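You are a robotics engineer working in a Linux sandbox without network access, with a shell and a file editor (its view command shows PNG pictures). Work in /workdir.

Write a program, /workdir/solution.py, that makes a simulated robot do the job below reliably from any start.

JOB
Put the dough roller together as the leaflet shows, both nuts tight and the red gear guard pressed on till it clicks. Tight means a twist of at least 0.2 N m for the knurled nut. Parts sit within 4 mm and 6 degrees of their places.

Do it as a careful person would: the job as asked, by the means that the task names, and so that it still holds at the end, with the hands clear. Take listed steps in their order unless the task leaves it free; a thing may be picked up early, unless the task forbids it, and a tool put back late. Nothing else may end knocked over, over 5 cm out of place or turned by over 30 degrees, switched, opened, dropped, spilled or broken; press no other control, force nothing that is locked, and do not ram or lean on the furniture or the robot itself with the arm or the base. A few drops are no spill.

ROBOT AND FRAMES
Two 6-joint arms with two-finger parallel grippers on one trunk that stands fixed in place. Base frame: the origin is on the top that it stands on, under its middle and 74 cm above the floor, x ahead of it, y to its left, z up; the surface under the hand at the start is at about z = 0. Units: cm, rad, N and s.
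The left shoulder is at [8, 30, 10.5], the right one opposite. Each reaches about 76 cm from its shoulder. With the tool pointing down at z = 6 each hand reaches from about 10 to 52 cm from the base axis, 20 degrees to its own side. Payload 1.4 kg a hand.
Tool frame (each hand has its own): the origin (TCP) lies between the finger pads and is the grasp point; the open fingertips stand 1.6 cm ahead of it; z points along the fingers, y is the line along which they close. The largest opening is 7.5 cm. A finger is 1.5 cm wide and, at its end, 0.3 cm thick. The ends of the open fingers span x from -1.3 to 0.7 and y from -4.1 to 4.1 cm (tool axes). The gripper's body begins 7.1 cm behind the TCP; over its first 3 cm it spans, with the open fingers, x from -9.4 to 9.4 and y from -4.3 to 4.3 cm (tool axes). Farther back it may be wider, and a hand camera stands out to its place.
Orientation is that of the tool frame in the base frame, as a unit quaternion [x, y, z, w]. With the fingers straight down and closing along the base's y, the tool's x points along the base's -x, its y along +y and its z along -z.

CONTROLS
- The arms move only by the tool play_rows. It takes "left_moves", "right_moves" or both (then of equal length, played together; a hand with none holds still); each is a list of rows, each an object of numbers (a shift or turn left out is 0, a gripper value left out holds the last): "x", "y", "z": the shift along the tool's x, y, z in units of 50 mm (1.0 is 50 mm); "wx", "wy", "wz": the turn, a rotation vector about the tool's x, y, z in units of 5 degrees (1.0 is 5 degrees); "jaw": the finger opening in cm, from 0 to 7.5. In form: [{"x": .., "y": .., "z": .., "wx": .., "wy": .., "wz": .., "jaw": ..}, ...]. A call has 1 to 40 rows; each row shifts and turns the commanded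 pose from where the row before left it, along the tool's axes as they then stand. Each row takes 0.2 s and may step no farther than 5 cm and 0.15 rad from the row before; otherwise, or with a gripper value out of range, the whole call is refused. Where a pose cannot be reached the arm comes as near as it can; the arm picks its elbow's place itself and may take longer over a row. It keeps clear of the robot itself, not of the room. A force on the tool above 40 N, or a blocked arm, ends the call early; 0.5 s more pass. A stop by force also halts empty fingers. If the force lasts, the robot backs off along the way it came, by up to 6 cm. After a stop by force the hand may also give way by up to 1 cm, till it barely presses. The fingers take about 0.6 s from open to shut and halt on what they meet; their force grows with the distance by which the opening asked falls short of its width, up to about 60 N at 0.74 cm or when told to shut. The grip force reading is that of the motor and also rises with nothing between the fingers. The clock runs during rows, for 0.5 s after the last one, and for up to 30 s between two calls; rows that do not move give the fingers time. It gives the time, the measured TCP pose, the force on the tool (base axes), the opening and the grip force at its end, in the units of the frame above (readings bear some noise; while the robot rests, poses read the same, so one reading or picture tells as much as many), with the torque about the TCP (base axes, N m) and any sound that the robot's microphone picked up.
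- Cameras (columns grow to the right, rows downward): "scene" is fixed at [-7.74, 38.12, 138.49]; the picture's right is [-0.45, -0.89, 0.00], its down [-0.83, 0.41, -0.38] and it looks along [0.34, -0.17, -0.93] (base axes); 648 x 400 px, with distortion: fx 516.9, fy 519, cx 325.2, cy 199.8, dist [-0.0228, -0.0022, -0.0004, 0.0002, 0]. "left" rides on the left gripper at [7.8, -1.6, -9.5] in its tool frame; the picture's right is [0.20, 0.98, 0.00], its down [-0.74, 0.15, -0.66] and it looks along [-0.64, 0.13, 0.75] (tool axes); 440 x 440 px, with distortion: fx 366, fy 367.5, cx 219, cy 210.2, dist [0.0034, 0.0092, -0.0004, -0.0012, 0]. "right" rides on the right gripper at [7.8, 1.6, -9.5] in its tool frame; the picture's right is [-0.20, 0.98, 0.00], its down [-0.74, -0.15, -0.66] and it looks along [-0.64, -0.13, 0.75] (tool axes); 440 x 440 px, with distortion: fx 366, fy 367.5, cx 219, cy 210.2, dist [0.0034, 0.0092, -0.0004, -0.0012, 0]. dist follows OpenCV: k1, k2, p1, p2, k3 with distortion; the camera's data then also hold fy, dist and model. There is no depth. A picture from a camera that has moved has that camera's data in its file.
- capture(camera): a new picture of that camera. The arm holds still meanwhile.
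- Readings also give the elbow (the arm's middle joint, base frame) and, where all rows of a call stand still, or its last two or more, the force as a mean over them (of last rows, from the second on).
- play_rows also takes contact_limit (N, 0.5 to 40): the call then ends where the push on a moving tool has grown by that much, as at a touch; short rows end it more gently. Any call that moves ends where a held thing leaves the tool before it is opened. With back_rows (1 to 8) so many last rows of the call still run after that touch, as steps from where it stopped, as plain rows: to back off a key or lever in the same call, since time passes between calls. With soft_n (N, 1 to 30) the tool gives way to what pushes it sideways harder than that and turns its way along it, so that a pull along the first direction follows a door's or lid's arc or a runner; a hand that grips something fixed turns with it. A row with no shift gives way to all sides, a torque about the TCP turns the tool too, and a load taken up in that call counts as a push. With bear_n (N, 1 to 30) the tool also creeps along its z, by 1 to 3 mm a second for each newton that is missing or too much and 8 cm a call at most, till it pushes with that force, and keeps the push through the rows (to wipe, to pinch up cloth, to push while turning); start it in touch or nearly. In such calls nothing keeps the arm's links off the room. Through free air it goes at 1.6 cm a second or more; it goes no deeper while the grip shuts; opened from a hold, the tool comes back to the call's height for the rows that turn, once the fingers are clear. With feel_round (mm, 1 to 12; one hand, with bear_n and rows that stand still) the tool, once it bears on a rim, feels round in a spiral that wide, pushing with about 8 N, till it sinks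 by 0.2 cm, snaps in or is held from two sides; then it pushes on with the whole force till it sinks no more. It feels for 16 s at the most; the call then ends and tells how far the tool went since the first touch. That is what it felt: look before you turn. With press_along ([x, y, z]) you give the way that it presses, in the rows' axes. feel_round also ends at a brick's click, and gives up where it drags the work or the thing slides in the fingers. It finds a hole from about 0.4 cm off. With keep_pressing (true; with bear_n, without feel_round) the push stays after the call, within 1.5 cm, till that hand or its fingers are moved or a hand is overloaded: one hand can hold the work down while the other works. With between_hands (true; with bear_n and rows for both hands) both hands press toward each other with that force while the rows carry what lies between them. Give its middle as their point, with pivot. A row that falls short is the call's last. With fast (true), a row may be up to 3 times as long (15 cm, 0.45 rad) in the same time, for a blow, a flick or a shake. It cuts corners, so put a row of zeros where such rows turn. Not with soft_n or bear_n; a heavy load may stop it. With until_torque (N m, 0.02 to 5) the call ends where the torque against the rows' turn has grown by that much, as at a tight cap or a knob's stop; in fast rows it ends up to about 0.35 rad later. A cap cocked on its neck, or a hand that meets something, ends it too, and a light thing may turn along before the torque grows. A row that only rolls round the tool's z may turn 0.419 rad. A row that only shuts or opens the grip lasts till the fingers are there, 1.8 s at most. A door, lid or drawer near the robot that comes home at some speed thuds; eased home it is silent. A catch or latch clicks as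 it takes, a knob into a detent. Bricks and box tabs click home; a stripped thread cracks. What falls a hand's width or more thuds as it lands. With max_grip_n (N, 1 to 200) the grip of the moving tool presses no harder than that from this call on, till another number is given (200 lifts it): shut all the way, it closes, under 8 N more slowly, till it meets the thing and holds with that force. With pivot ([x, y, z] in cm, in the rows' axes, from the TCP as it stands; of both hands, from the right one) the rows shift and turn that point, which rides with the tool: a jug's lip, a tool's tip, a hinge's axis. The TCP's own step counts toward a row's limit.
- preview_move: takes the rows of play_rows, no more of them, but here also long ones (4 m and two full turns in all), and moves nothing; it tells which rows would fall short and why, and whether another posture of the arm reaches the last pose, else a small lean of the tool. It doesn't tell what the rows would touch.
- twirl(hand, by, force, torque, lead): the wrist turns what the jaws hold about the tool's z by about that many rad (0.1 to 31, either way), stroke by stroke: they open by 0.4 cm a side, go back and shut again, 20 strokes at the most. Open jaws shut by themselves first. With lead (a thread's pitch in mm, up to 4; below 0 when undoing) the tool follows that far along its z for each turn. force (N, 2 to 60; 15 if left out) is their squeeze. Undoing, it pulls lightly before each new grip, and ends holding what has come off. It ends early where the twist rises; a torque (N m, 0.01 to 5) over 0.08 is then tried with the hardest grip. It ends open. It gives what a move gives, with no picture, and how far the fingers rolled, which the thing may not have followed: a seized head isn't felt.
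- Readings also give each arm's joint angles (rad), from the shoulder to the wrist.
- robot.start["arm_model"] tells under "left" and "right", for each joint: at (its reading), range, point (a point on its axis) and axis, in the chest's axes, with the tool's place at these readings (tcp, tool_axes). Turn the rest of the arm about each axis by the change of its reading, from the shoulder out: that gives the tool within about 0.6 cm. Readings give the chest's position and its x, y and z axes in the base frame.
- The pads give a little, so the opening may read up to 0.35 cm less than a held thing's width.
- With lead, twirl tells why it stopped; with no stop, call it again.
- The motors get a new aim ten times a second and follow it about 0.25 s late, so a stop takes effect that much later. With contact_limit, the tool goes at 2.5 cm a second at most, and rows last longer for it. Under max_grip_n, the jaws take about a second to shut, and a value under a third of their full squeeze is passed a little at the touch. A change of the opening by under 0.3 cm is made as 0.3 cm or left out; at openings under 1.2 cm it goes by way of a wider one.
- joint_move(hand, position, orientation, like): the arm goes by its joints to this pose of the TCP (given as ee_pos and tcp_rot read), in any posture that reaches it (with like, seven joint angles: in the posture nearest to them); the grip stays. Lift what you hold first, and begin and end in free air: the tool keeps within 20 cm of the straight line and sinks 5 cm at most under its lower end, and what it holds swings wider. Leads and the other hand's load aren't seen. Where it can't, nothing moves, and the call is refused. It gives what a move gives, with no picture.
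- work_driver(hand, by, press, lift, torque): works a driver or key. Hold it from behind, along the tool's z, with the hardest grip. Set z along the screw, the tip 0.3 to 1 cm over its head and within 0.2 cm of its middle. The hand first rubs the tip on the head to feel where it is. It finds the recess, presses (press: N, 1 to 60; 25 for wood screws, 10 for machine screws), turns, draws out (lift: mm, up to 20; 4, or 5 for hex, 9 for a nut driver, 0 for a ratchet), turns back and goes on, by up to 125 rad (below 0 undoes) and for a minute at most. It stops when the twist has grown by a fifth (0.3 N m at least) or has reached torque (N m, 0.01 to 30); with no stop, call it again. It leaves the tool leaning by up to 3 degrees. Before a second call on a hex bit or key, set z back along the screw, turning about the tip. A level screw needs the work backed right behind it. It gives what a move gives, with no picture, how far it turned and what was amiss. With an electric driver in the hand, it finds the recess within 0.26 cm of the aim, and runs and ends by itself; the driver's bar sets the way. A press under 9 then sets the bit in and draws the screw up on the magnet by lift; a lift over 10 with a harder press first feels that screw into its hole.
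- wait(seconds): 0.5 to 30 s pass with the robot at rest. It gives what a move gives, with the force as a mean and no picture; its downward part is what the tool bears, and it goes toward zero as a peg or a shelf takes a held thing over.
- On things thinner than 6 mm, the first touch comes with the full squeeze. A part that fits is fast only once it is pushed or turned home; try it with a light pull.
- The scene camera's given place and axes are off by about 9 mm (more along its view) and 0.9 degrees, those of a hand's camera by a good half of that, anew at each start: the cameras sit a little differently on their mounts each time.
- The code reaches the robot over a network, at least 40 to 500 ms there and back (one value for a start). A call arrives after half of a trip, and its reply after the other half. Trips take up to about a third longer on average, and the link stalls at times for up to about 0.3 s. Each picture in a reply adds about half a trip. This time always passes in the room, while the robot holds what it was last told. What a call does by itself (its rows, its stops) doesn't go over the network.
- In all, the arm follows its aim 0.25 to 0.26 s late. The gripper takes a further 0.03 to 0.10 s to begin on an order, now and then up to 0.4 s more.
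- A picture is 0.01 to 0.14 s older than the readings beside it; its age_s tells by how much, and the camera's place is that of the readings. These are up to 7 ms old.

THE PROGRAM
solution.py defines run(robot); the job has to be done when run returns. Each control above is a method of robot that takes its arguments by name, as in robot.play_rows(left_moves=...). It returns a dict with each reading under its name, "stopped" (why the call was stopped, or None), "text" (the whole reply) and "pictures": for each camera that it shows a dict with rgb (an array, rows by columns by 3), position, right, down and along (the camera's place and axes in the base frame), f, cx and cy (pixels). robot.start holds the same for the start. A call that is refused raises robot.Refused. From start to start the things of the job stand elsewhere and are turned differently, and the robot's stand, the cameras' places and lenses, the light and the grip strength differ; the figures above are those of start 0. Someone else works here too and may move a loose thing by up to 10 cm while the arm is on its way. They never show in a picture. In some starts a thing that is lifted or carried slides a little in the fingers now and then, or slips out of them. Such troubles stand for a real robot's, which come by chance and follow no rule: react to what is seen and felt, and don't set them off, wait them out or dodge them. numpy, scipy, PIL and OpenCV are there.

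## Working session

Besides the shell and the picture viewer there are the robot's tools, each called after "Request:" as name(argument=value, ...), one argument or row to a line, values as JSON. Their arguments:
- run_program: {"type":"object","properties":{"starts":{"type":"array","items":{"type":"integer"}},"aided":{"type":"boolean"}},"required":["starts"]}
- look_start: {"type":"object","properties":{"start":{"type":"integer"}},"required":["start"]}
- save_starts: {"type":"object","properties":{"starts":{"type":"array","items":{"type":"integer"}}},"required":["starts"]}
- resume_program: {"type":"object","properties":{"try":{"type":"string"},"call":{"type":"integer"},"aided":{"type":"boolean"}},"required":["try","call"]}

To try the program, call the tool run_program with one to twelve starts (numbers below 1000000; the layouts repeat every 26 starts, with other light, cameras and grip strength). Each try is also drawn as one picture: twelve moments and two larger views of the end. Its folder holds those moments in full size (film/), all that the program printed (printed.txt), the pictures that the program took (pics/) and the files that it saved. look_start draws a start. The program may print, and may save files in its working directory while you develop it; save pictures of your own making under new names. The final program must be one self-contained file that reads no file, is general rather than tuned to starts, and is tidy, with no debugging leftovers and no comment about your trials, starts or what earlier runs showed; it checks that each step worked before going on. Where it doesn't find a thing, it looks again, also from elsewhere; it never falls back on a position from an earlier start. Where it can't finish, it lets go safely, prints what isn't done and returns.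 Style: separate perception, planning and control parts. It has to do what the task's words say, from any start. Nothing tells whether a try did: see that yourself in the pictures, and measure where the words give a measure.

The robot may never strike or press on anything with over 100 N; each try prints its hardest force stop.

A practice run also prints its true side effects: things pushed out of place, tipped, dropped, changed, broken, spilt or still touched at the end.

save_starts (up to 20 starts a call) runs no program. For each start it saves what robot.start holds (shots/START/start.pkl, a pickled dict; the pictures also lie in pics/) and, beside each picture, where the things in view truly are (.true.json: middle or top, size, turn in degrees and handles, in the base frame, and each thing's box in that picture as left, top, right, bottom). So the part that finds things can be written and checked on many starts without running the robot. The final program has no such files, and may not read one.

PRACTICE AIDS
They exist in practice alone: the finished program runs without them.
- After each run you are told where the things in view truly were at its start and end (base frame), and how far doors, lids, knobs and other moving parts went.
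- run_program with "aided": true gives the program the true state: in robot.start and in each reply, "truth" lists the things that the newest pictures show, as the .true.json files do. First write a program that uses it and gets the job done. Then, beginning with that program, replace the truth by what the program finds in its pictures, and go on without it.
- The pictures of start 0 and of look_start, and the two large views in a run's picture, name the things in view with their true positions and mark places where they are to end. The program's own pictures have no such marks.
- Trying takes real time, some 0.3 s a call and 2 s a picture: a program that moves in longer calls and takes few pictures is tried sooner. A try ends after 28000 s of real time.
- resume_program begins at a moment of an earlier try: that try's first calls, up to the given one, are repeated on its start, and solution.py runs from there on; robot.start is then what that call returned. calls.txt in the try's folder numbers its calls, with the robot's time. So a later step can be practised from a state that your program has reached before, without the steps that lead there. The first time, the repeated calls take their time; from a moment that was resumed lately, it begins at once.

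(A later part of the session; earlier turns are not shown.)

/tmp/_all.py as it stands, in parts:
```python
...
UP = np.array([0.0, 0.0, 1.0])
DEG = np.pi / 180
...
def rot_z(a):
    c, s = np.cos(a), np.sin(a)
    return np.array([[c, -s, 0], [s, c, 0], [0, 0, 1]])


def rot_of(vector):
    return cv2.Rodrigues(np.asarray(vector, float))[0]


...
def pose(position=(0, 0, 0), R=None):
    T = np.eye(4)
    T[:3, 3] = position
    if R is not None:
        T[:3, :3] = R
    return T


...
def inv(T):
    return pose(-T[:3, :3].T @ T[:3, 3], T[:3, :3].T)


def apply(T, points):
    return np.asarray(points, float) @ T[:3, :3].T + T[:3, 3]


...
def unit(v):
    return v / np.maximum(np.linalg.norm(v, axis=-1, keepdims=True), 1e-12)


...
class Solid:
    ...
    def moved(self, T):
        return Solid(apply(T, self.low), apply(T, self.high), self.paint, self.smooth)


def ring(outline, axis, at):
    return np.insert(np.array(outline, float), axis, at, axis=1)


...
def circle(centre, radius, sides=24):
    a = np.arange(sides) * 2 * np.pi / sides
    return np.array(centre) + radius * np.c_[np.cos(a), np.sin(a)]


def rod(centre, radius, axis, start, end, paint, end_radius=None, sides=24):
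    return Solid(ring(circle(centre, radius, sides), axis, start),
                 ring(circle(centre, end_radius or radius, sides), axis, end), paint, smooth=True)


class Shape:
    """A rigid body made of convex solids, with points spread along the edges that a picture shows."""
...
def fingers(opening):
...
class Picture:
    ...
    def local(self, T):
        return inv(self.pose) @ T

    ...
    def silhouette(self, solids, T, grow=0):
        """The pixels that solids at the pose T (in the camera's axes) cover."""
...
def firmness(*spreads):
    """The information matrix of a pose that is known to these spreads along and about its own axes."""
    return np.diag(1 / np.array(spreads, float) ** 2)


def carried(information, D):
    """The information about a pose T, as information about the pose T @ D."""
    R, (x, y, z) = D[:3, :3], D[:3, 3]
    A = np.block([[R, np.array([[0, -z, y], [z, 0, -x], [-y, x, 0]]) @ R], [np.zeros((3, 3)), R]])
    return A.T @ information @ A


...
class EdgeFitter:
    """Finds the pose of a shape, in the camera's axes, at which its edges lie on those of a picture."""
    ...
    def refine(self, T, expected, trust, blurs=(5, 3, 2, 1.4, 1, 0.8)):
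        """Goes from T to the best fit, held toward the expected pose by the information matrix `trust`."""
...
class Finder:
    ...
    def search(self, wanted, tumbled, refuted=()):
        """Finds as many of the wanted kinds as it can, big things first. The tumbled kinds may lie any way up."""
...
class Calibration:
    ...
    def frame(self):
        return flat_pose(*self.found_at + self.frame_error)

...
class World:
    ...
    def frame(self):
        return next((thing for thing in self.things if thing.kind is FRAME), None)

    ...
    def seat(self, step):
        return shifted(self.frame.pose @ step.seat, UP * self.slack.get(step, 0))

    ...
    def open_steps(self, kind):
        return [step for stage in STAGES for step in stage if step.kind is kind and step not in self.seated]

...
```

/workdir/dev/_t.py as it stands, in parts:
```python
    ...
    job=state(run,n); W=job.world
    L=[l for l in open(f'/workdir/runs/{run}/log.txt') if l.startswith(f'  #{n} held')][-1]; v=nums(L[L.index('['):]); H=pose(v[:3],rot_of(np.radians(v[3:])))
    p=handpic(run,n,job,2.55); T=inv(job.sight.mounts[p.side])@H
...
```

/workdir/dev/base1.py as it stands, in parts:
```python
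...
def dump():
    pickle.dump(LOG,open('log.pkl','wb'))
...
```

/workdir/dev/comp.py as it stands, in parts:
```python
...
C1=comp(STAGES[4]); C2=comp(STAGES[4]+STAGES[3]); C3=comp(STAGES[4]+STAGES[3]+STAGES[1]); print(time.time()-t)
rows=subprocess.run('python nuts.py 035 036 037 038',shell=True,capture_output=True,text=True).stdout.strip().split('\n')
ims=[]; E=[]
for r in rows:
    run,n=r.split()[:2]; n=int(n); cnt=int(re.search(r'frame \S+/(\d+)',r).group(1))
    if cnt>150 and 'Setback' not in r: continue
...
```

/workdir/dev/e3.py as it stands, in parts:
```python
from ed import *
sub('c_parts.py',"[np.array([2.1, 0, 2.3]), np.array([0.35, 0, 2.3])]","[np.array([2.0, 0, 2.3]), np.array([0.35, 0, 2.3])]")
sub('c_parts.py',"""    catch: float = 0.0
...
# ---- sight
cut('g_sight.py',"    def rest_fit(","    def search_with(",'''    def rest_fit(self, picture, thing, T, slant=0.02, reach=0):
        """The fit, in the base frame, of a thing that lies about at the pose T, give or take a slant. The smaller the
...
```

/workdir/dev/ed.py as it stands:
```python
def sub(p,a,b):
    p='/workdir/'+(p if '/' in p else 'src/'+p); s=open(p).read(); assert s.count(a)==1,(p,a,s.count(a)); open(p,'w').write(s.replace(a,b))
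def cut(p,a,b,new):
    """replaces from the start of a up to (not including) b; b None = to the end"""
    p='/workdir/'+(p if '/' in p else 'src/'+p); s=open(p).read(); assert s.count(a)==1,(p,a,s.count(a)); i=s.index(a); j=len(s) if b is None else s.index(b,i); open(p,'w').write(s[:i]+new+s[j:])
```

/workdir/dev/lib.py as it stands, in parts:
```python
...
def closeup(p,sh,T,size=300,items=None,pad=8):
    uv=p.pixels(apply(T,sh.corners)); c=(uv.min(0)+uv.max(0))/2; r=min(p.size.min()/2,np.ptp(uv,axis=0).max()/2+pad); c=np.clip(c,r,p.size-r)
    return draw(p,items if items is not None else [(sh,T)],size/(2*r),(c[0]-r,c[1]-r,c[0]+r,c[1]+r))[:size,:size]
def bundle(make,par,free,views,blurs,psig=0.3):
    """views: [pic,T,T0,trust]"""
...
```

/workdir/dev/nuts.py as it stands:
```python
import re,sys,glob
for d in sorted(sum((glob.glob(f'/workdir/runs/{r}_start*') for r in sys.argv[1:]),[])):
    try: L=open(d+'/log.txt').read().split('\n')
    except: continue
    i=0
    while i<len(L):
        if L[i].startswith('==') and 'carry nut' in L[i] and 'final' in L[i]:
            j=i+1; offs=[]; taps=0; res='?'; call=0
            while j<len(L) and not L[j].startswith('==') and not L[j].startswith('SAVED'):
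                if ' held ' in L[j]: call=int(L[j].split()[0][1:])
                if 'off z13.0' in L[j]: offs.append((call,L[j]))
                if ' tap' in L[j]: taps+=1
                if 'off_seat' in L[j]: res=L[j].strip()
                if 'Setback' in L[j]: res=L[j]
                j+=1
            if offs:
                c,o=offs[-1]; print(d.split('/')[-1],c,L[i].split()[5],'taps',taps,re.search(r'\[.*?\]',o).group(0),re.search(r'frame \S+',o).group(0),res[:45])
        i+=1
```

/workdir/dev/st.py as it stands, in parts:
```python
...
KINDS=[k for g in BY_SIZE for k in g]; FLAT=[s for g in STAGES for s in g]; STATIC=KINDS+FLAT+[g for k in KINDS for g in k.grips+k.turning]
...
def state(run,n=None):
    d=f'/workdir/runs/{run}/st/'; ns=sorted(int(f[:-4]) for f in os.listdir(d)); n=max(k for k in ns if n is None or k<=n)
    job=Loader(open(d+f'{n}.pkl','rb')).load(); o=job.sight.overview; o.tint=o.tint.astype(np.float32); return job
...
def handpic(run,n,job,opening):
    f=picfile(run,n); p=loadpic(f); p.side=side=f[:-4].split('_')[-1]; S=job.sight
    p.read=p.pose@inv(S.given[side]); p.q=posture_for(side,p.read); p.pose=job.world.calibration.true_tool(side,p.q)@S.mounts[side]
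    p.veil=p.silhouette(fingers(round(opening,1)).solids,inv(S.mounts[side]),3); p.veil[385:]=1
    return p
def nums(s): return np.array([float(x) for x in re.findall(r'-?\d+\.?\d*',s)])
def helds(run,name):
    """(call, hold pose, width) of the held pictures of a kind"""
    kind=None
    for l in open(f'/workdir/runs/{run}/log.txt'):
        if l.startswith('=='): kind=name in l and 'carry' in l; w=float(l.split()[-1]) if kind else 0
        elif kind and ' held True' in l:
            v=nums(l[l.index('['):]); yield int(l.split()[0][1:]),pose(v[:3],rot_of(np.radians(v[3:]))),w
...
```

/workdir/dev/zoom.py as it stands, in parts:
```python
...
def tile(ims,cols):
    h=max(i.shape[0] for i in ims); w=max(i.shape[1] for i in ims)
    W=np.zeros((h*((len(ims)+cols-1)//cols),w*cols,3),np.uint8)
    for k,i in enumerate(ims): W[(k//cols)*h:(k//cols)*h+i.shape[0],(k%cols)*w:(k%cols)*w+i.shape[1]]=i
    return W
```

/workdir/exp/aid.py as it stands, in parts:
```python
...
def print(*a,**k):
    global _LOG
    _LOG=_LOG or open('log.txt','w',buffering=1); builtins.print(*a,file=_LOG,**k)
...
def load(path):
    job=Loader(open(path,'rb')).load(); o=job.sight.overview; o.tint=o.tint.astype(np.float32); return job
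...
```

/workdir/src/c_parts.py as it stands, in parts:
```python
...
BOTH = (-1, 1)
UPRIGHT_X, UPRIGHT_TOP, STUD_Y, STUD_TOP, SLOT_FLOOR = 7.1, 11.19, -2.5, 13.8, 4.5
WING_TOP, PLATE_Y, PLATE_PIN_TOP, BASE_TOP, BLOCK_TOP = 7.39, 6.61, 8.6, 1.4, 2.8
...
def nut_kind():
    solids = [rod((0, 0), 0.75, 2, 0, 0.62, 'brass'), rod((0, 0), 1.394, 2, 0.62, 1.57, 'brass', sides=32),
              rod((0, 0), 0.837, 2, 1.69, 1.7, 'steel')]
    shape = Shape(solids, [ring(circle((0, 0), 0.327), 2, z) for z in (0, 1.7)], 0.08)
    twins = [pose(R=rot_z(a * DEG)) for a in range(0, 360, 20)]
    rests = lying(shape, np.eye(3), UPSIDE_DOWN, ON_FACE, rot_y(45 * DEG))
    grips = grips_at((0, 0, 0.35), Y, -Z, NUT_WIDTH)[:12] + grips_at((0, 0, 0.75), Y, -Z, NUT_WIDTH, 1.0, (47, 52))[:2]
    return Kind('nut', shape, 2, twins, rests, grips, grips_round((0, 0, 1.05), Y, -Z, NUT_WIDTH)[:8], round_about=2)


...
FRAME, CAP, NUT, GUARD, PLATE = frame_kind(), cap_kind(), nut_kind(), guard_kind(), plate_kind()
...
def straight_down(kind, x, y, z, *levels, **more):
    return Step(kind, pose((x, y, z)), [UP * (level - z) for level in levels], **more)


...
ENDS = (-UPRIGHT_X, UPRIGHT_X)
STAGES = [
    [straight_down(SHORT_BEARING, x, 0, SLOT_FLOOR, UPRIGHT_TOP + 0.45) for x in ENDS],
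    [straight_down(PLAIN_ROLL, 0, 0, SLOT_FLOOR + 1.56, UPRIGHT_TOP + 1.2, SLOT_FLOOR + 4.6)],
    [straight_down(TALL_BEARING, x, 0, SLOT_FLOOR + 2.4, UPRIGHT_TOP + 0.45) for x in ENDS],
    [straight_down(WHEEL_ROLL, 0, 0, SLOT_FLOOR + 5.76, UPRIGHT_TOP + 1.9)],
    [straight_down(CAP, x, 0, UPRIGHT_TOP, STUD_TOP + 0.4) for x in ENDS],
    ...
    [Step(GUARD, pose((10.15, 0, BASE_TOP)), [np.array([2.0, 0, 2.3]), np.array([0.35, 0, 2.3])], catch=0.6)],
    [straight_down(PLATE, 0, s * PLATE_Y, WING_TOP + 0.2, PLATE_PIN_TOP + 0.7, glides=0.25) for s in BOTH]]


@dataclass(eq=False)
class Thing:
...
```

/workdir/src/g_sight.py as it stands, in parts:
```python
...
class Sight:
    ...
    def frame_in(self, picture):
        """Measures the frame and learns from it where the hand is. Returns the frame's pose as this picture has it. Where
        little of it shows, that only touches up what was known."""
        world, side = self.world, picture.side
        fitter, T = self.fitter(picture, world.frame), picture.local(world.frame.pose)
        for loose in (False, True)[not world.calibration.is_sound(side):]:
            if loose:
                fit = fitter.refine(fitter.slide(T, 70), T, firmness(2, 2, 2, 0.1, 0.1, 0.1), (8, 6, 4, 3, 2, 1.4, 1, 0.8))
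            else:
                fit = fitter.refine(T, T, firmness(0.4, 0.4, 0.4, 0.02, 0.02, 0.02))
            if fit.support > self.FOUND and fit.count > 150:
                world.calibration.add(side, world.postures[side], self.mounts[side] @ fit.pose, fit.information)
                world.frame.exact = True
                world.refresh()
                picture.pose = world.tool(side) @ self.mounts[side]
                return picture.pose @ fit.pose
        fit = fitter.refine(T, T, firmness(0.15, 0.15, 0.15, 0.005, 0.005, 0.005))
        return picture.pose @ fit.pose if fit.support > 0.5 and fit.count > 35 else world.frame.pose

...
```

View /tmp/m.png

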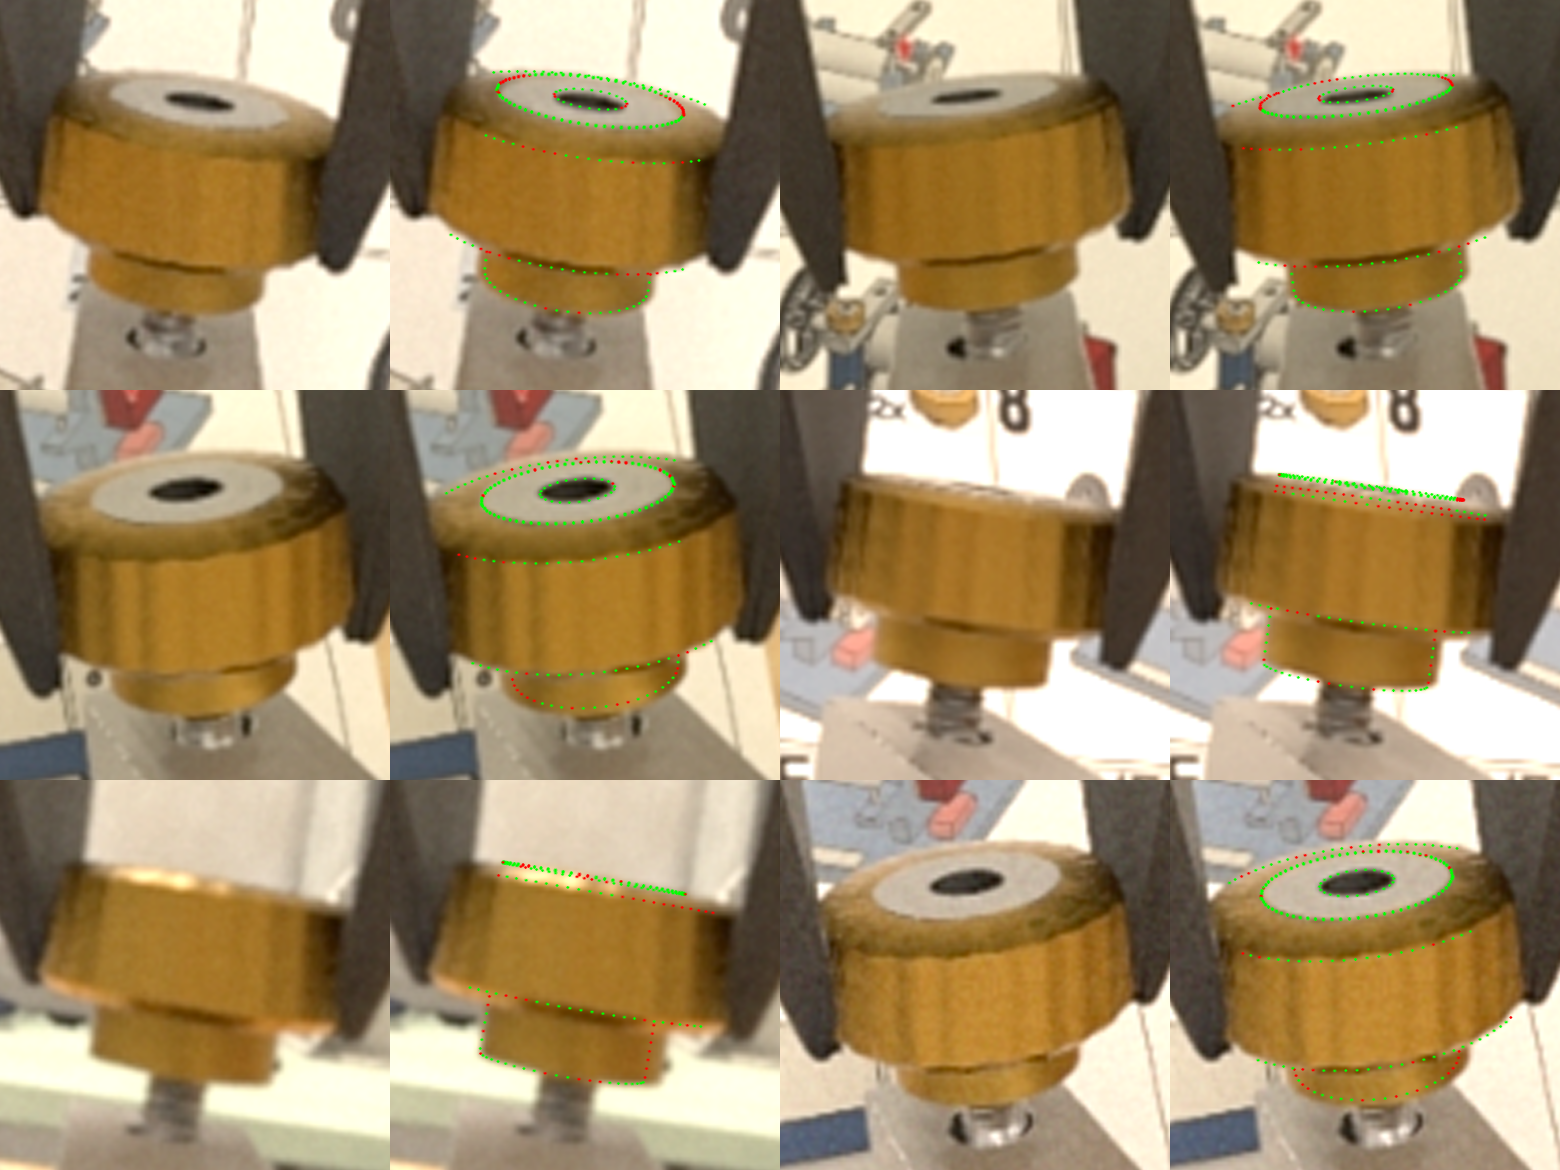

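```bash
cd /workdir/dev && cat > nutfit.py <<'E'
from st import *
import subprocess
def make(P,like=None):
    solids=[rod((0,0),P['rc'],2,0,P['z1'],'brass'),rod((0,0),P['rb'],2,P['z1'],P['z2'],'brass',sides=32),rod((0,0),P['rr'],2,P['z3']-0.01,P['z3'],'steel')]
    return Shape(solids,[ring(circle((0,0),P['rh']),2,z) for z in (0,P['z3'])],0.08,like)
par=dict(rc=.82,z1=.62,z2=1.57,z3=1.7,rb=1.394,rr=.837,rh=.327)
rows=subprocess.run('python nuts.py 035 036 037 038',shell=True,capture_output=True,text=True).stdout.strip().split('\n')
views=[]; meta=[]
for r in rows:
    run,n=r.split()[:2]; n=int(n)
    job=state(run,n); W=job.world
    LL=open(f'/workdir/runs/{run}/log.txt').read().split('\n')
    k=[i for i,l in enumerate(LL) if l.startswith(f'  #{n} held')][-1]
    k0=max(i for i in range(k) if LL[i].startswith('=='))
    hs=[i for i in range(k0,k+1) if ' held True' in LL[i]]
    for i in {hs[0],hs[1],k}:
        m=int(LL[i].split()[0][1:]); L=LL[i]; v=nums(L[L.index('['):]); H=pose(v[:3],rot_of(np.radians(v[3:])))
        p=handpic(run,m,job,2.55); M=job.sight.mounts[p.side]; T=inv(M)@H
        p.veil=p.silhouette(fingers(2.6).solids,inv(M),1)
        views.append([p,T,T,carried(firmness(1,.1,1,.01,.1,.01),H)]); meta.append((run,m,i==k,H,M))
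print(len(views))
el=np.array([np.degrees(np.arcsin(unit(inv(v[1])[:3,3]-[0,0,1])[2])) for v in views]); print(np.percentile(el,[0,25,50,75,100]))
T0=[v[1].copy() for v in views]
par=bundle(make,par,['rc','z1','z2','z3','rr','rh'],views,(2,1.4,1,.8,.8),0.1)
d=np.array([np.linalg.norm(v[1][:3,3])-np.linalg.norm(t[:3,3]) for v,t in zip(views,T0)])
for lo,hi in((-10,10),(10,20),(20,30),(30,45),(45,90)):
    s=(el>lo)&(el<=hi); print(lo,hi,s.sum(),np.percentile(d[s],[10,50,90]) if s.any() else '')
for (run,m,last,H,M),dd,e in zip(meta,d,el):
    if last and e<25: print(run,m,e.round(),dd.round(2))
pickle.dump(par,open('/tmp/nutpar.pkl','wb'))
sh=make(par); ims=[]
for k in np.argsort(el)[::len(el)//16][:16]:
    p=views[k][0]; p.rgb=np.clip(p.rgb*1.5,0,255).astype(np.uint8); ims.append(closeup(p,sh,views[k][1],380)[::-1,::-1])
cv2.imwrite('/tmp/m.png',tile(ims,4))
E
python nutfit.py
```

```text
183
[-5.597 22.611 42.647 44.123 81.582]
rc=0.861(0.003) z1=0.652(0.003) z2=1.638(0.004) z3=1.762(0.004) rr=0.844(0.001) rh=0.332(0.001)
support [0.44 0.72 0.77 0.84] 183
-10 10 18 [0.508 0.593 0.66 ]
10 20 21 [0.58  0.692 0.761]
20 30 15 [0.248 0.421 0.535]
30 45 99 [0.111 0.168 0.211]
45 90 30 [0.086 0.125 0.159]
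035_start75 524 15.0 0.73
035_start83 309 12.0 0.76
035_start83 469 4.0 0.7
036_start101 351 23.0 0.44
036_start101 503 15.0 0.76
036_start109 528 -6.0 0.49
036_start109 712 4.0 0.69
037_start220 393 22.0 0.52
037_start220 510 7.0 0.64
037_start227 406 3.0 0.54
038_start127 299 21.0 0.35
038_start127 447 14.0 0.75
038_start135 347 15.0 0.7
038_start135 389 17.0 0.78
038_start56 359 13.0 0.64
038_start71 437 2.0 0.59
```

View /tmp/m.png

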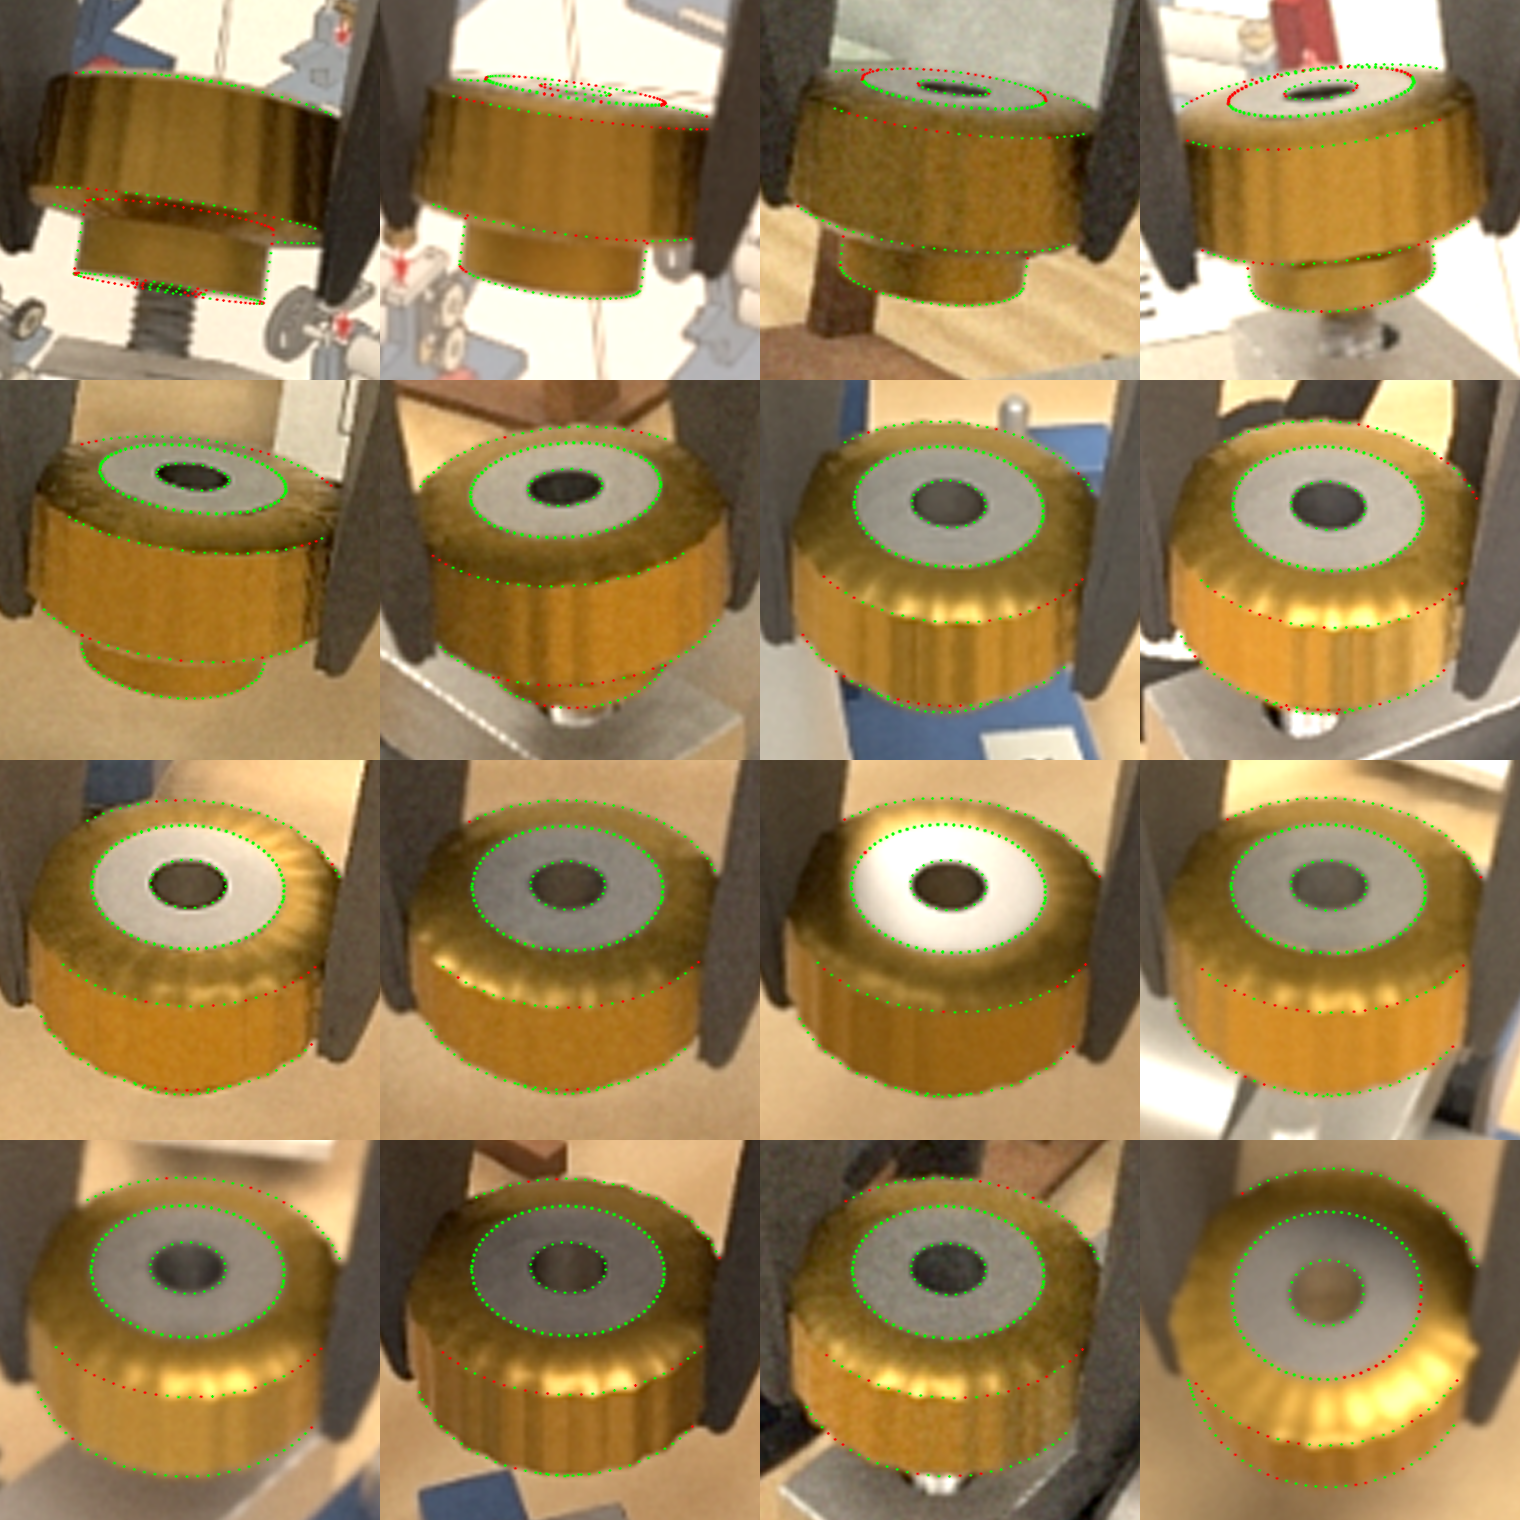

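```bash
cd /workdir/dev && cat > nutfit2.py <<'E'
from st import *
import subprocess
def make(P,like=None):
    solids=[rod((0,0),P['rc'],2,0,P['z1'],'brass'),rod((0,0),P['rb'],2,P['z1'],P['z2'],'brass',sides=32),rod((0,0),P['rr'],2,P['z3']-0.01,P['z3'],'steel')]
    return Shape(solids,[ring(circle((0,0),P['rh']),2,z) for z in (0,P['z3'])],0.08,like)
par=pickle.load(open('/tmp/nutpar.pkl','rb')); sh=make(par)
rows=subprocess.run('python nuts.py 035 036 037 038',shell=True,capture_output=True,text=True).stdout.strip().split('\n')
R=[]
for r in rows:
    run,n=r.split()[:2]; n=int(n); old=nums(re.search(r'\[.*?\]',r).group(0))
    if old[2]<-1: continue
    job=state(run,n); W=job.world
    L=[l for l in open(f'/workdir/runs/{run}/log.txt') if l.startswith(f'  #{n} held')][-1]; v=nums(L[L.index('['):]); H=pose(v[:3],rot_of(np.radians(v[3:])))
    p=handpic(run,n,job,2.55); M=job.sight.mounts[p.side]; T=inv(M)@H
    fit=EdgeFitter(p,sh).refine(T,T,carried(firmness(1,.05,1,.01,.1,.01),H),(3,2,1.4,1,.8))
    Rf=(inv(W.frame.pose)@p.pose)[:3,:3]
    new=old+Rf@(fit.pose-T)[:3,3]; ray=Rf@fit.pose[:3,3]
    R.append(np.r_[old,new,ray,'Setback' in r,int(re.search(r'frame \S+/(\d+)',r).group(1))])
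    if ray[2]>-7: print(run,n,old,new.round(2),ray.round(1),'FAIL' if R[-1][9] else '')
R=np.array(R); ok=R[R[:,9]==0]
for name,o in(('old',ok[:,:3]),('new',ok[:,3:6])):
    ray=ok[:,6:9]; s=-(o[:,:2]*ray[:,:2]).sum()/(ray[:,:2]**2).sum(); c=o+s*ray
    print(name,'rms lateral',np.sqrt((o[:,:2]**2).sum(1).mean()).round(3),'scale',round(s,4),'after',np.sqrt((c[:,:2]**2).sum(1).mean()).round(3),'z',np.percentile(c[:,2],[0,10,50,90,100]),'lat',np.percentile(np.linalg.norm(c[:,:2],axis=1),[50,90,100]))
print(R[R[:,9]==1][:,3:6]+s*R[R[:,9]==1][:,6:9])
E
python nutfit2.py
```

```text
035_start75 370 [-0.02 -0.12  0.09] [-0.01 -0.31 -0.05] [  0.4 -11.9  -6.7] 
035_start75 524 [0.15 0.41 0.23] [-0.03 -0.23  0.04] [ -3.8 -12.   -4.4] 
035_start83 309 [-0.1   0.34  0.22] [-0.18 -0.4   0.05] [ -1.  -14.7  -4.1] 
035_start83 469 [0.29 0.58 0.12] [-0.02 -0.04  0.03] [ -6.  -13.2  -2.5] 
036_start101 351 [-0.1   0.08  0.11] [-0.22 -0.29 -0.09] [ -3.4 -11.6  -6. ] 
036_start101 503 [-0.08  0.45  0.27] [-0.02 -0.27  0.07] [  0.8 -12.4  -4.1] 
036_start109 528 [0.04 0.47 0.04] [-0.05  0.    0.05] [ -0.8 -12.1   0.3] 
036_start109 712 [0.13 0.38 0.11] [-0.18 -0.21  0.07] [ -5.  -11.3  -1.8] 
037_start220 393 [0.23 0.06 0.14] [-0.23  0.01 -0.08] [-12.3  -1.3  -6. ] 
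037_start220 510 [-0.64  0.27  0.41] [-1.32  0.26  0.34] [-13.7  -1.6  -2.3] FAIL
037_start227 406 [-0.01  0.25  0.14] [ 0.09 -0.28  0.09] [  4.  -12.4  -1.5] 
038_start127 299 [-0.19  0.02  0.02] [-0.28 -0.27 -0.13] [ -3.9 -11.4  -5.7] 
038_start127 447 [0.01 0.47 0.26] [ 0.03 -0.23  0.08] [  0.4 -12.2  -3.9] 
038_start135 347 [-0.15 -0.63  0.41] [-0.19 -1.27  0.23] [ -0.7 -13.9  -4.6] FAIL
038_start135 389 [0.1  0.46 0.22] [ 0.06 -0.25 -0.01] [ -0.8 -13.8  -5.1] 
038_start56 359 [-0.3  -0.34  0.18] [0.13 0.11 0.02] [ 9.4  9.4 -4.2] 
038_start71 437 [0.02 0.09 0.29] [-0.09 -0.49  0.24] [ -1.  -14.2  -1.5] 
old rms lateral 0.218 scale 0.0058 after 0.209 z [-0.117 -0.079  0.049  0.214  0.308] lat [0.141 0.379 0.565]
new rms lateral 0.217 scale -0.0184 after 0.106 z [-0.032  0.024  0.117  0.271  0.491] lat [0.069 0.184 0.281]
[[-1.067  0.292  0.386]
 [-0.175 -1.012  0.31 ]]
```

```bash
cd /workdir/dev && cat > _e.py <<'E'
from ed import *
cut('c_parts.py',"    solids = [rod((0, 0), 0.75, 2, 0, 0.62, 'brass')","    twins = [pose(R=rot_z(a * DEG)) for a in range(0, 360, 20)]",'''    solids = [rod((0, 0), 0.845, 2, 0, 0.64, 'brass'), rod((0, 0), 1.37, 2, 0.64, 1.61, 'brass', sides=32),
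              rod((0, 0), 0.828, 2, 1.72, 1.73, 'steel')]
    shape = Shape(solids, [ring(circle((0, 0), 0.326), 2, z) for z in (0, 1.73)], 0.08)
''')
E
python _e.py; cat > comp.py <<'E'
from st import *
import subprocess
def comp(steps,spacing=0.25):
    solids=list(FRAME.shape.solids); marks=[]
    for s in steps:
        solids+=[x.moved(s.seat) for x in s.kind.shape.solids if x.paint!='white']
        if s.kind is CAP: marks+=[apply(s.seat,ring(circle((0,k*STUD_Y),0.378,16),2,1.2)) for k in BOTH]
    return Shape(solids,marks,spacing)
C1=comp(STAGES[4])
rows=subprocess.run('python nuts.py 035 036 037 038',shell=True,capture_output=True,text=True).stdout.strip().split('\n')
E=[]
for r in rows:
    run,n=r.split()[:2]; n=int(n); cnt=int(re.search(r'frame \S+/(\d+)',r).group(1))
    if cnt>150 or 'Setback' in r: continue
    job=state(run,n); W=job.world
    L=[l for l in open(f'/workdir/runs/{run}/log.txt') if l.startswith(f'  #{n} held')][-1]; v=nums(L[L.index('['):]); H=pose(v[:3],rot_of(np.radians(v[3:])))
    p=handpic(run,n,job,2.55); side=p.side; T=inv(job.sight.mounts[side])@H
    nut=p.pose@EdgeFitter(p,NUT.shape).refine(T,T,carried(firmness(.4,.05,.3,.01,.1,.01),H),(3,2,1.4,1,.8)).pose
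    T=p.local(W.frame.pose)
    loc=(inv(W.frame.pose)@nut)[:3,3]; step=min(STAGES[5],key=lambda s:abs(s.seat[0,3]-loc[0]))
    off=lambda F:((inv(p.pose@F)@nut)[:3,3]-step.seat[:3,3]-UP*0.6).round(2)
    s=f'{run:13s} {n} {off(T)}'
    e=[off(T)]
    screens=[(NUT.shape,p.local(nut))]+[(th.kind.shape,p.local(th.pose)) for st_,th in W.seated.items() if st_.kind is not CAP]
    for tr in (firmness(0.15,0.15,0.15,0.005,0.005,0.005),carried(firmness(0.2,0.2,0.15,0.005,0.005,0.005),inv(step.seat))):
        fit=EdgeFitter(p,C1,screens).refine(T,T,tr); s+=f' | {off(fit.pose)} {fit.support:.2f}/{fit.count}'; e.append(off(fit.pose))
    print(s); E.append(e)
E=np.array(E); print(np.sqrt((E[...,:2]**2).sum(-1).mean(0)), E[...,2].std(0))
E
python comp.py
cat > bias.py <<'E'
from st import *
kind=sys.argv[1]; R=[]
for d in sorted(sum((glob.glob(f'/workdir/runs/{r}_start*') for r in sys.argv[2:]),[])):
    run=d.split('/')[-1]; L=open(d+'/log.txt').read().split('\n')
    for i,l in enumerate(L):
        if l.startswith('==') and f'carry {kind}' in l and 'final' in l:
            j=i+1; last=None; ok=False; taps=0
            while j<len(L) and not L[j].startswith('==') and not L[j].startswith('SAVED'):
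                if ' held ' in L[j]: n=int(L[j].split()[0][1:]); v=nums(L[j][L[j].index('['):]) if '[' in L[j] else None
                if ' off z' in L[j]: last=(n,v,nums(re.search(r'\[.*?\]',L[j]).group(0)),int(re.search(r'frame \S+/(\d+)',L[j]).group(1)))
                if 'off_seat [' in L[j]: ok=True
                if ' tap' in L[j]: taps+=1
                if 'Setback' in L[j]: ok=False; break
                j+=1
            if last and ok and last[1] is not None:
                n,v,o,cnt=last; job=state(run,n); p=handpic(run,n,job,2.5); H=pose(v[:3],rot_of(np.radians(v[3:])))
                k=next(k for k in KINDS if k.name==kind)
                ray=(inv(job.world.frame.pose)@p.pose)[:3,:3]@apply(inv(job.sight.mounts[p.side])@H,k.shape.middle)
                R.append(np.r_[o,ray,cnt,taps])
R=np.array(R); o=R[:,:3]; ray=R[:,3:6]; el=np.degrees(np.arcsin(-unit(ray)[:,2])); along=(o[:,:2]*unit(ray[:,:2])).sum(1)
print(kind,len(R),'rms',np.sqrt((o[:,:2]**2).sum(1).mean()).round(2))
for lo,hi in((-10,15),(15,25),(25,35),(35,48),(48,90)):
    s=(el>lo)&(el<=hi)
    if s.any(): print('  elev',lo,hi,s.sum(),'along',np.percentile(along[s],[10,50,90]),'z',np.median(o[s,2]).round(2),'taps',R[s,7].mean().round(1),R[s,7].max(),'cnt',np.median(R[s,6]))
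E
for k in "short bearing" "tall bearing" cap; do python bias.py "$k" 035 036 037 038; done
```

```text
035_start75   370 [-0.02 -0.1   0.07] | [ 0.03 -0.16 -0.03] 0.73/71 | [ 0.03 -0.17 -0.04] 0.73/71
035_start75   524 [ 0.04 -0.01  0.12] | [0.13 0.05 0.1 ] 0.67/135 | [0.13 0.06 0.11] 0.67/135
035_start76   336 [ 0.13 -0.12  0.03] | [ 0.06 -0.11 -0.05] 0.72/64 | [ 0.06 -0.11 -0.06] 0.72/64
035_start83   309 [ 0.14 -0.07 -0.  ] | [-0.01 -0.08  0.02] 0.71/133 | [-0.01 -0.09  0.02] 0.72/133
035_start83   469 [0.12 0.24 0.07] | [0.18 0.29 0.06] 0.65/146 | [0.19 0.29 0.06] 0.65/146
036_start101  351 [-0.15 -0.08  0.02] | [-0.08 -0.14 -0.02] 0.61/143 | [-0.08 -0.13 -0.02] 0.61/143
036_start101  503 [-0.03 -0.04  0.15] | [ 0.02 -0.07  0.04] 0.69/99 | [ 0.02 -0.07  0.04] 0.69/99
036_start102  323 [ 0.05 -0.08 -0.01] | [-0.06  0.05  0.03] 0.70/66 | [-0.06  0.05  0.01] 0.69/65
036_start109  528 [-0.1   0.14  0.04] | [-0.    0.09  0.01] 0.57/128 | [-0.    0.09  0.01] 0.58/128
036_start109  712 [-0.09  0.    0.11] | [-0.02  0.01  0.06] 0.60/128 | [-0.02  0.02  0.06] 0.60/128
036_start61   267 [0.03 0.03 0.07] | [-0.06 -0.04 -0.02] 0.66/142 | [-0.06 -0.04 -0.02] 0.65/143
036_start61   369 [-0.13  0.03  0.17] | [0.03 0.05 0.19] 0.75/108 | [0.03 0.05 0.18] 0.75/108
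036_start69   270 [-0.09  0.09  0.31] | [0.04 0.01 0.23] 0.69/228 | [0.04 0.01 0.24] 0.69/228
036_start73   525 [0.02 0.06 0.22] | [-0.08  0.02  0.15] 0.72/267 | [-0.08  0.02  0.15] 0.72/267
036_start86   238 [-0.02 -0.36  0.32] | [ 0.04  0.05 -0.02] 0.60/113 | [0.04 0.08 0.05] 0.60/114
037_start220  393 [-0.09 -0.06  0.03] | [-0.04 -0.02 -0.01] 0.71/236 | [-0.04 -0.02 -0.01] 0.71/236
037_start222  484 [-0.08  0.04 -0.04] | [-0.08  0.06 -0.05] 0.69/90 | [-0.08  0.06 -0.04] 0.69/90
037_start227  406 [-0.05 -0.07  0.1 ] | [-0.12  0.05  0.03] 0.59/148 | [-0.12  0.06  0.03] 0.58/149
038_start127  299 [-0.21 -0.07 -0.03] | [ 0.03  0.   -0.02] 0.63/159 | [ 0.03  0.01 -0.02] 0.63/158
038_start127  447 [ 0.02 -0.    0.15] | [-0.07 -0.07  0.03] 0.65/101 | [-0.07 -0.07  0.04] 0.66/101
038_start135  389 [0.04 0.01 0.08] | [-0.02 -0.05  0.04] 0.70/106 | [-0.02 -0.06  0.04] 0.72/106
038_start71   298 [ 0.11 -0.07  0.02] | [-0.09  0.06  0.04] 0.66/149 | [-0.09  0.07  0.04] 0.66/148
038_start71   437 [-0.07 -0.22  0.26] | [-0.05 -0.05  0.03] 0.57/157 | [-0.05 -0.05  0.03] 0.58/157
[0.153 0.116 0.119] [0.1   0.071 0.071]
short bearing 69 rms 0.21
  elev -10 15 3 along [-0.157 -0.023  0.157] z 0.05 taps 3.0 5.0 cnt 454.0
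  elev 15 25 9 along [0.036 0.136 0.221] z 0.03 taps 2.4 4.0 cnt 486.0
  elev 25 35 14 along [0.067 0.225 0.337] z -0.04 taps 2.0 3.0 cnt 437.0
  elev 35 48 19 along [0.127 0.214 0.317] z -0.03 taps 2.1 6.0 cnt 379.0
  elev 48 90 24 along [0.033 0.09  0.158] z -0.03 taps 1.9 6.0 cnt 343.5
tall bearing 66 rms 0.17
  elev -10 15 4 along [-0.156  0.01   0.129] z 0.07 taps 1.2 2.0 cnt 202.5
  elev 15 25 14 along [0.042 0.184 0.253] z 0.1 taps 2.1 3.0 cnt 233.5
  elev 25 35 8 along [-0.159  0.13   0.203] z 0.04 taps 2.9 6.0 cnt 253.5
  elev 35 48 28 along [0.038 0.127 0.208] z -0.04 taps 1.8 3.0 cnt 320.5
  elev 48 90 12 along [0.016 0.083 0.145] z -0.04 taps 1.4 2.0 cnt 344.0
cap 63 rms 0.16
  elev -10 15 3 along [0.143 0.172 0.286] z 0.09 taps 7.3 12.0 cnt 136.0
  elev 15 25 5 along [0.011 0.085 0.111] z -0.02 taps 2.0 4.0 cnt 192.0
  elev 25 35 19 along [-0.037  0.068  0.168] z 0.0 taps 1.5 4.0 cnt 200.0
  elev 35 48 17 along [-0.088  0.042  0.123] z -0.01 taps 2.2 9.0 cnt 240.0
  elev 48 90 19 along [-0.033  0.073  0.235] z -0.07 taps 2.2 9.0 cnt 106.0
```

```bash
cd /workdir/dev && cat > bias2.py <<'E'
from st import *
kind=sys.argv[1]; R=[]
k=next(k for k in KINDS if k.name==kind)
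for d in sorted(sum((glob.glob(f'/workdir/runs/{r}_start*') for r in sys.argv[2:]),[])):
    run=d.split('/')[-1]; L=open(d+'/log.txt').read().split('\n')
    for i,l in enumerate(L):
        if l.startswith('==') and f'carry {kind}' in l and 'final' in l:
            j=i+1; offs=[]; tap=False
            while j<len(L) and not L[j].startswith('==') and not L[j].startswith('SAVED') and 'Setback' not in L[j]:
                if ' held ' in L[j]: n=int(L[j].split()[0][1:]); v=nums(L[j][L[j].index('['):]) if '[' in L[j] else None
                if ' off z' in L[j] and tap and v is not None: offs.append((n,v,nums(re.search(r'\[.*?\]',L[j]).group(0)))); tap=False
                if ' tap' in L[j]: tap=True
                j+=1
            if offs:
                n,v,_=offs[0]; job=state(run,n); p=handpic(run,n,job,2.5); H=pose(v[:3],rot_of(np.radians(v[3:])))
                ray=(inv(job.world.frame.pose)@p.pose)[:3,:3]@apply(inv(job.sight.mounts[p.side])@H,k.shape.middle)
                top=k and [s for s in FLAT if s.kind is k][0]; lead=top.way[-1][2]-top.catch
                for n,v,o in offs:
                    inside=o[2]<lead-0.65
                    R.append(np.r_[o,ray,inside])
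                    if inside: break
R=np.array(R); o=R[:,:3]; ray=R[:,3:6]; el=np.degrees(np.arcsin(-unit(ray)[:,2])); u=unit(ray[:,:2]); along=(o[:,:2]*u).sum(1); across=o[:,0]*u[:,1]-o[:,1]*u[:,0]
for name,s in(('in',R[:,6]==1),('blocked',R[:,6]==0)):
    print(kind,name,s.sum(),'along',np.percentile(along[s],[5,25,50,75,95]),'across',np.percentile(across[s],[5,25,50,75,95]),'z',np.percentile(o[s,2],[25,50,75]))
    if name=='in': print('   scale',((o[s,:2]*ray[s,:2]).sum()/(ray[s,:2]**2).sum()).round(4))
print('  blocked though within 0.1:',((np.abs(o[:,:2]).max(1)<0.1)&(R[:,6]==0)).sum(),'in within 0.1',((np.abs(o[:,:2]).max(1)<0.1)&(R[:,6]==1)).sum())
E
for k in "short bearing" "tall bearing" cap; do python bias2.py "$k" 035 036 037 038; done
```

```text
short bearing in 72 along [-0.07   0.023  0.102  0.16   0.222] across [-0.079 -0.043  0.009  0.043  0.119] z [5.908 6.085 6.2  ]
   scale 0.0087
short bearing blocked 89 along [-0.221 -0.041  0.032  0.13   0.293] across [-0.268 -0.129  0.017  0.152  0.293] z [6.6  6.66 6.71]
  blocked though within 0.1: 17 in within 0.1 28
tall bearing in 66 along [-0.039  0.038  0.1    0.146  0.226] across [-0.088 -0.049 -0.008  0.035  0.073] z [3.493 3.655 3.777]
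   scale 0.0087
tall bearing blocked 52 along [-0.274 -0.098  0.019  0.102  0.403] across [-0.33  -0.174 -0.044  0.114  0.3  ] z [4.22  4.25  4.283]
  blocked though within 0.1: 8 in within 0.1 29
cap in 64 along [-0.093 -0.027  0.051  0.123  0.243] across [-0.106 -0.057 -0.001  0.075  0.227] z [1.738 1.86  2.06 ]
   scale 0.0076
cap blocked 57 along [-0.216 -0.119  0.039  0.176  0.408] across [-0.44  -0.164 -0.051  0.095  0.32 ] z [2.43 2.48 2.6 ]
  blocked though within 0.1: 7 in within 0.1 28
```

```bash
cd /workdir/dev && cat > _e.py <<'E'
from ed import *
sub('c_parts.py','''    [straight_down(PLATE, 0, s * PLATE_Y, WING_TOP + 0.2, PLATE_PIN_TOP + 0.7, glides=0.25) for s in BOTH]]
''','''    [straight_down(PLATE, 0, s * PLATE_Y, WING_TOP + 0.2, PLATE_PIN_TOP + 0.7, glides=0.25) for s in BOTH]]
CAPPED_FRAME = Shape(FRAME.shape.solids + [CAP.shape.solids[0].moved(pose((x, 0, UPRIGHT_TOP))) for x in ENDS],
                     [ring(circle((x, s * STUD_Y), 0.378, 16), 2, UPRIGHT_TOP + 1.2) for x in ENDS for s in BOTH], 0.25)
''')
sub('g_sight.py','''        little of it shows, that only touches up what was known."""''','''        little of it shows, that only touches up what was known, and the caps help if they are on."""''')
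sub('g_sight.py','''        fit = fitter.refine(T, T, firmness(0.15, 0.15, 0.15, 0.005, 0.005, 0.005))
''','''        if not world.open_steps(CAP):
            fitter = EdgeFitter(picture, CAPPED_FRAME, fitter.screens)
        fit = fitter.refine(T, T, firmness(0.15, 0.15, 0.15, 0.005, 0.005, 0.005))
''')
E
python _e.py; sed -i 's/ if st_.kind is not CAP\]/]/; s/^C1=comp(STAGES\[4\])/C1=CAPPED_FRAME/' comp.py; python comp.py | cut -c1-72 | tail -8; grep -n -B7 "not where it was\|not get round" ../runs/038_start72/log.txt | cut -c1-150 | head -70
```

```text
037_start222  484 [-0.08  0.04 -0.04] | [-0.08  0.06 -0.05] 0.69/90 | [-
037_start227  406 [-0.05 -0.07  0.1 ] | [-0.1   0.05  0.02] 0.58/118 | [
038_start127  299 [-0.21 -0.07 -0.03] | [ 0.   -0.03 -0.04] 0.62/119 | [
038_start127  447 [ 0.02 -0.    0.15] | [-0.07 -0.07  0.03] 0.65/101 | [
038_start135  389 [0.04 0.01 0.08] | [-0.02 -0.05  0.04] 0.70/106 | [-0.
038_start71   298 [ 0.11 -0.07  0.02] | [-0.09  0.06  0.04] 0.71/107 | [
038_start71   437 [-0.07 -0.22  0.26] | [-0.05 -0.18  0.02] 0.54/123 | [
[0.153 0.121 0.118] [0.1   0.068 0.067]
91-SAVED 39 t117 cpu 46
92-  #43 frame l 0.66/887 [ 19.3 -12.1  -0.   10.2   0. ]
93-  #45 frame l 0.65/899 [ 19.4 -12.1   0.1   9.7   0.2]
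94-  #47 frame l 0.66/749 [ 19.5 -12.1   0.    9.7   0.1]
95-  #49 recognise short bearing False 0.16/471 UNFACED [ 11.8 -37.   -0.  165.    0. ] 
96-  #51 recognise short bearing False 0.32/452 UNFACED [ 11.8 -37.   -0.  165.    0. ] 
97-  #51 - short bearing [ 11.8 -37.   -0.  165.    0. ]
98:Setback: the short bearing is not where it was
--
105-== #70 t233 carry short bearing right cost 15.6 stop from [  12.   -38.1    0.  -108.5    0.3] to [ 24.  -26.   -0.  153.3   0. ] grip [   0.     
106-  #73 thing short bearing True 0.73/388 [  10.8  -37.2   -0.  -109.9    1. ]
107-  #74 r {}  [12.38, -37.32, 4.93] F [-1.2, 0.0, 1.1] M [0.05, 0.02, 0.01] o 3.15 {'right hand out of reach, approached as far as the arm can': "ro
108-  #74 settle miss [ 0.34 -0.21  0.08] () [-1.2  0.   1.1]
109-  #75 r {'contact_limit': 12}  [12.4, -37.29, 4.75] F [0.9, 0.5, 0.0] M [0.04, -0.04, 0.0] o 3.15 {'right hand out of reach, approached as far as 
110-  #76 r {'contact_limit': 12}  [12.39, -37.29, 4.75] F [0.3, -0.5, 0.5] M [0.03, 0.0, -0.03] o 3.15 {'right hand out of reach, approached as far a
111-  #76 settle miss [ 0.35 -0.16  2.8 ] (12,) [ 0.3 -0.5  0.5]
112:Setback: the fingers do not get round the short bearing
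113-  #76 free_hands False
114-SAVED 78 t262 cpu 93
115-  #81 recognise short bearing False 0.16/470 UNFACED [  10.8  -37.2   -0.  -109.9    1. ] 
116-  #83 recognise short bearing False 0.33/489 UNFACED [  10.8  -37.2   -0.  -109.9    1. ] 
117-  #83 - short bearing [  10.8  -37.2   -0.  -109.9    1. ]
118:Setback: the short bearing is not where it was
119-  #83 free_hands False
120-SAVED 85 t294 cpu 104
121-  #93 + short bearing [ 10.7 -36.7   1.8  75.   90. ]
122-  #97 recognise short bearing False 0.18/388 UNFACED [ 10.7 -36.7   1.8  75.   90. ] 
123-  #99 recognise short bearing False 0.23/398 UNFACED [ 10.7 -36.7   1.8  75.   90. ] 
124-  #99 - short bearing [ 10.7 -36.7   1.8  75.   90. ]
125:Setback: the short bearing is not where it was
--
137-  #147 r {'contact_limit': 6} STOP:row 7 (right hand): touch [38.65, -29.5, 2.27] F [0.9, 0.0, 1.0] M [-0.03, 0.07, -0.01] o 0.3 
138-  #148 r {'contact_limit': 6} STOP:row 5 (right hand): touch [38.57, -29.51, 2.27] F [0.7, 0.7, 1.5] M [-0.09, 0.08, -0.01] o 0.3 
139-SAVED 150 t499 cpu 149
140-  #151 + short bearing [ 12.1 -35.8   1.8 -15.   90. ]
141-  #154 recognise short bearing False 0.24/396 UNFACED [ 12.1 -35.8   1.8 -15.   90. ] 
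142-  #156 recognise short bearing False 0.31/382 UNFACED [ 12.1 -35.8   1.8 -15.   90. ] 
143-  #156 - short bearing [ 12.1 -35.8   1.8 -15.   90. ]
144:Setback: the short bearing is not where it was
```

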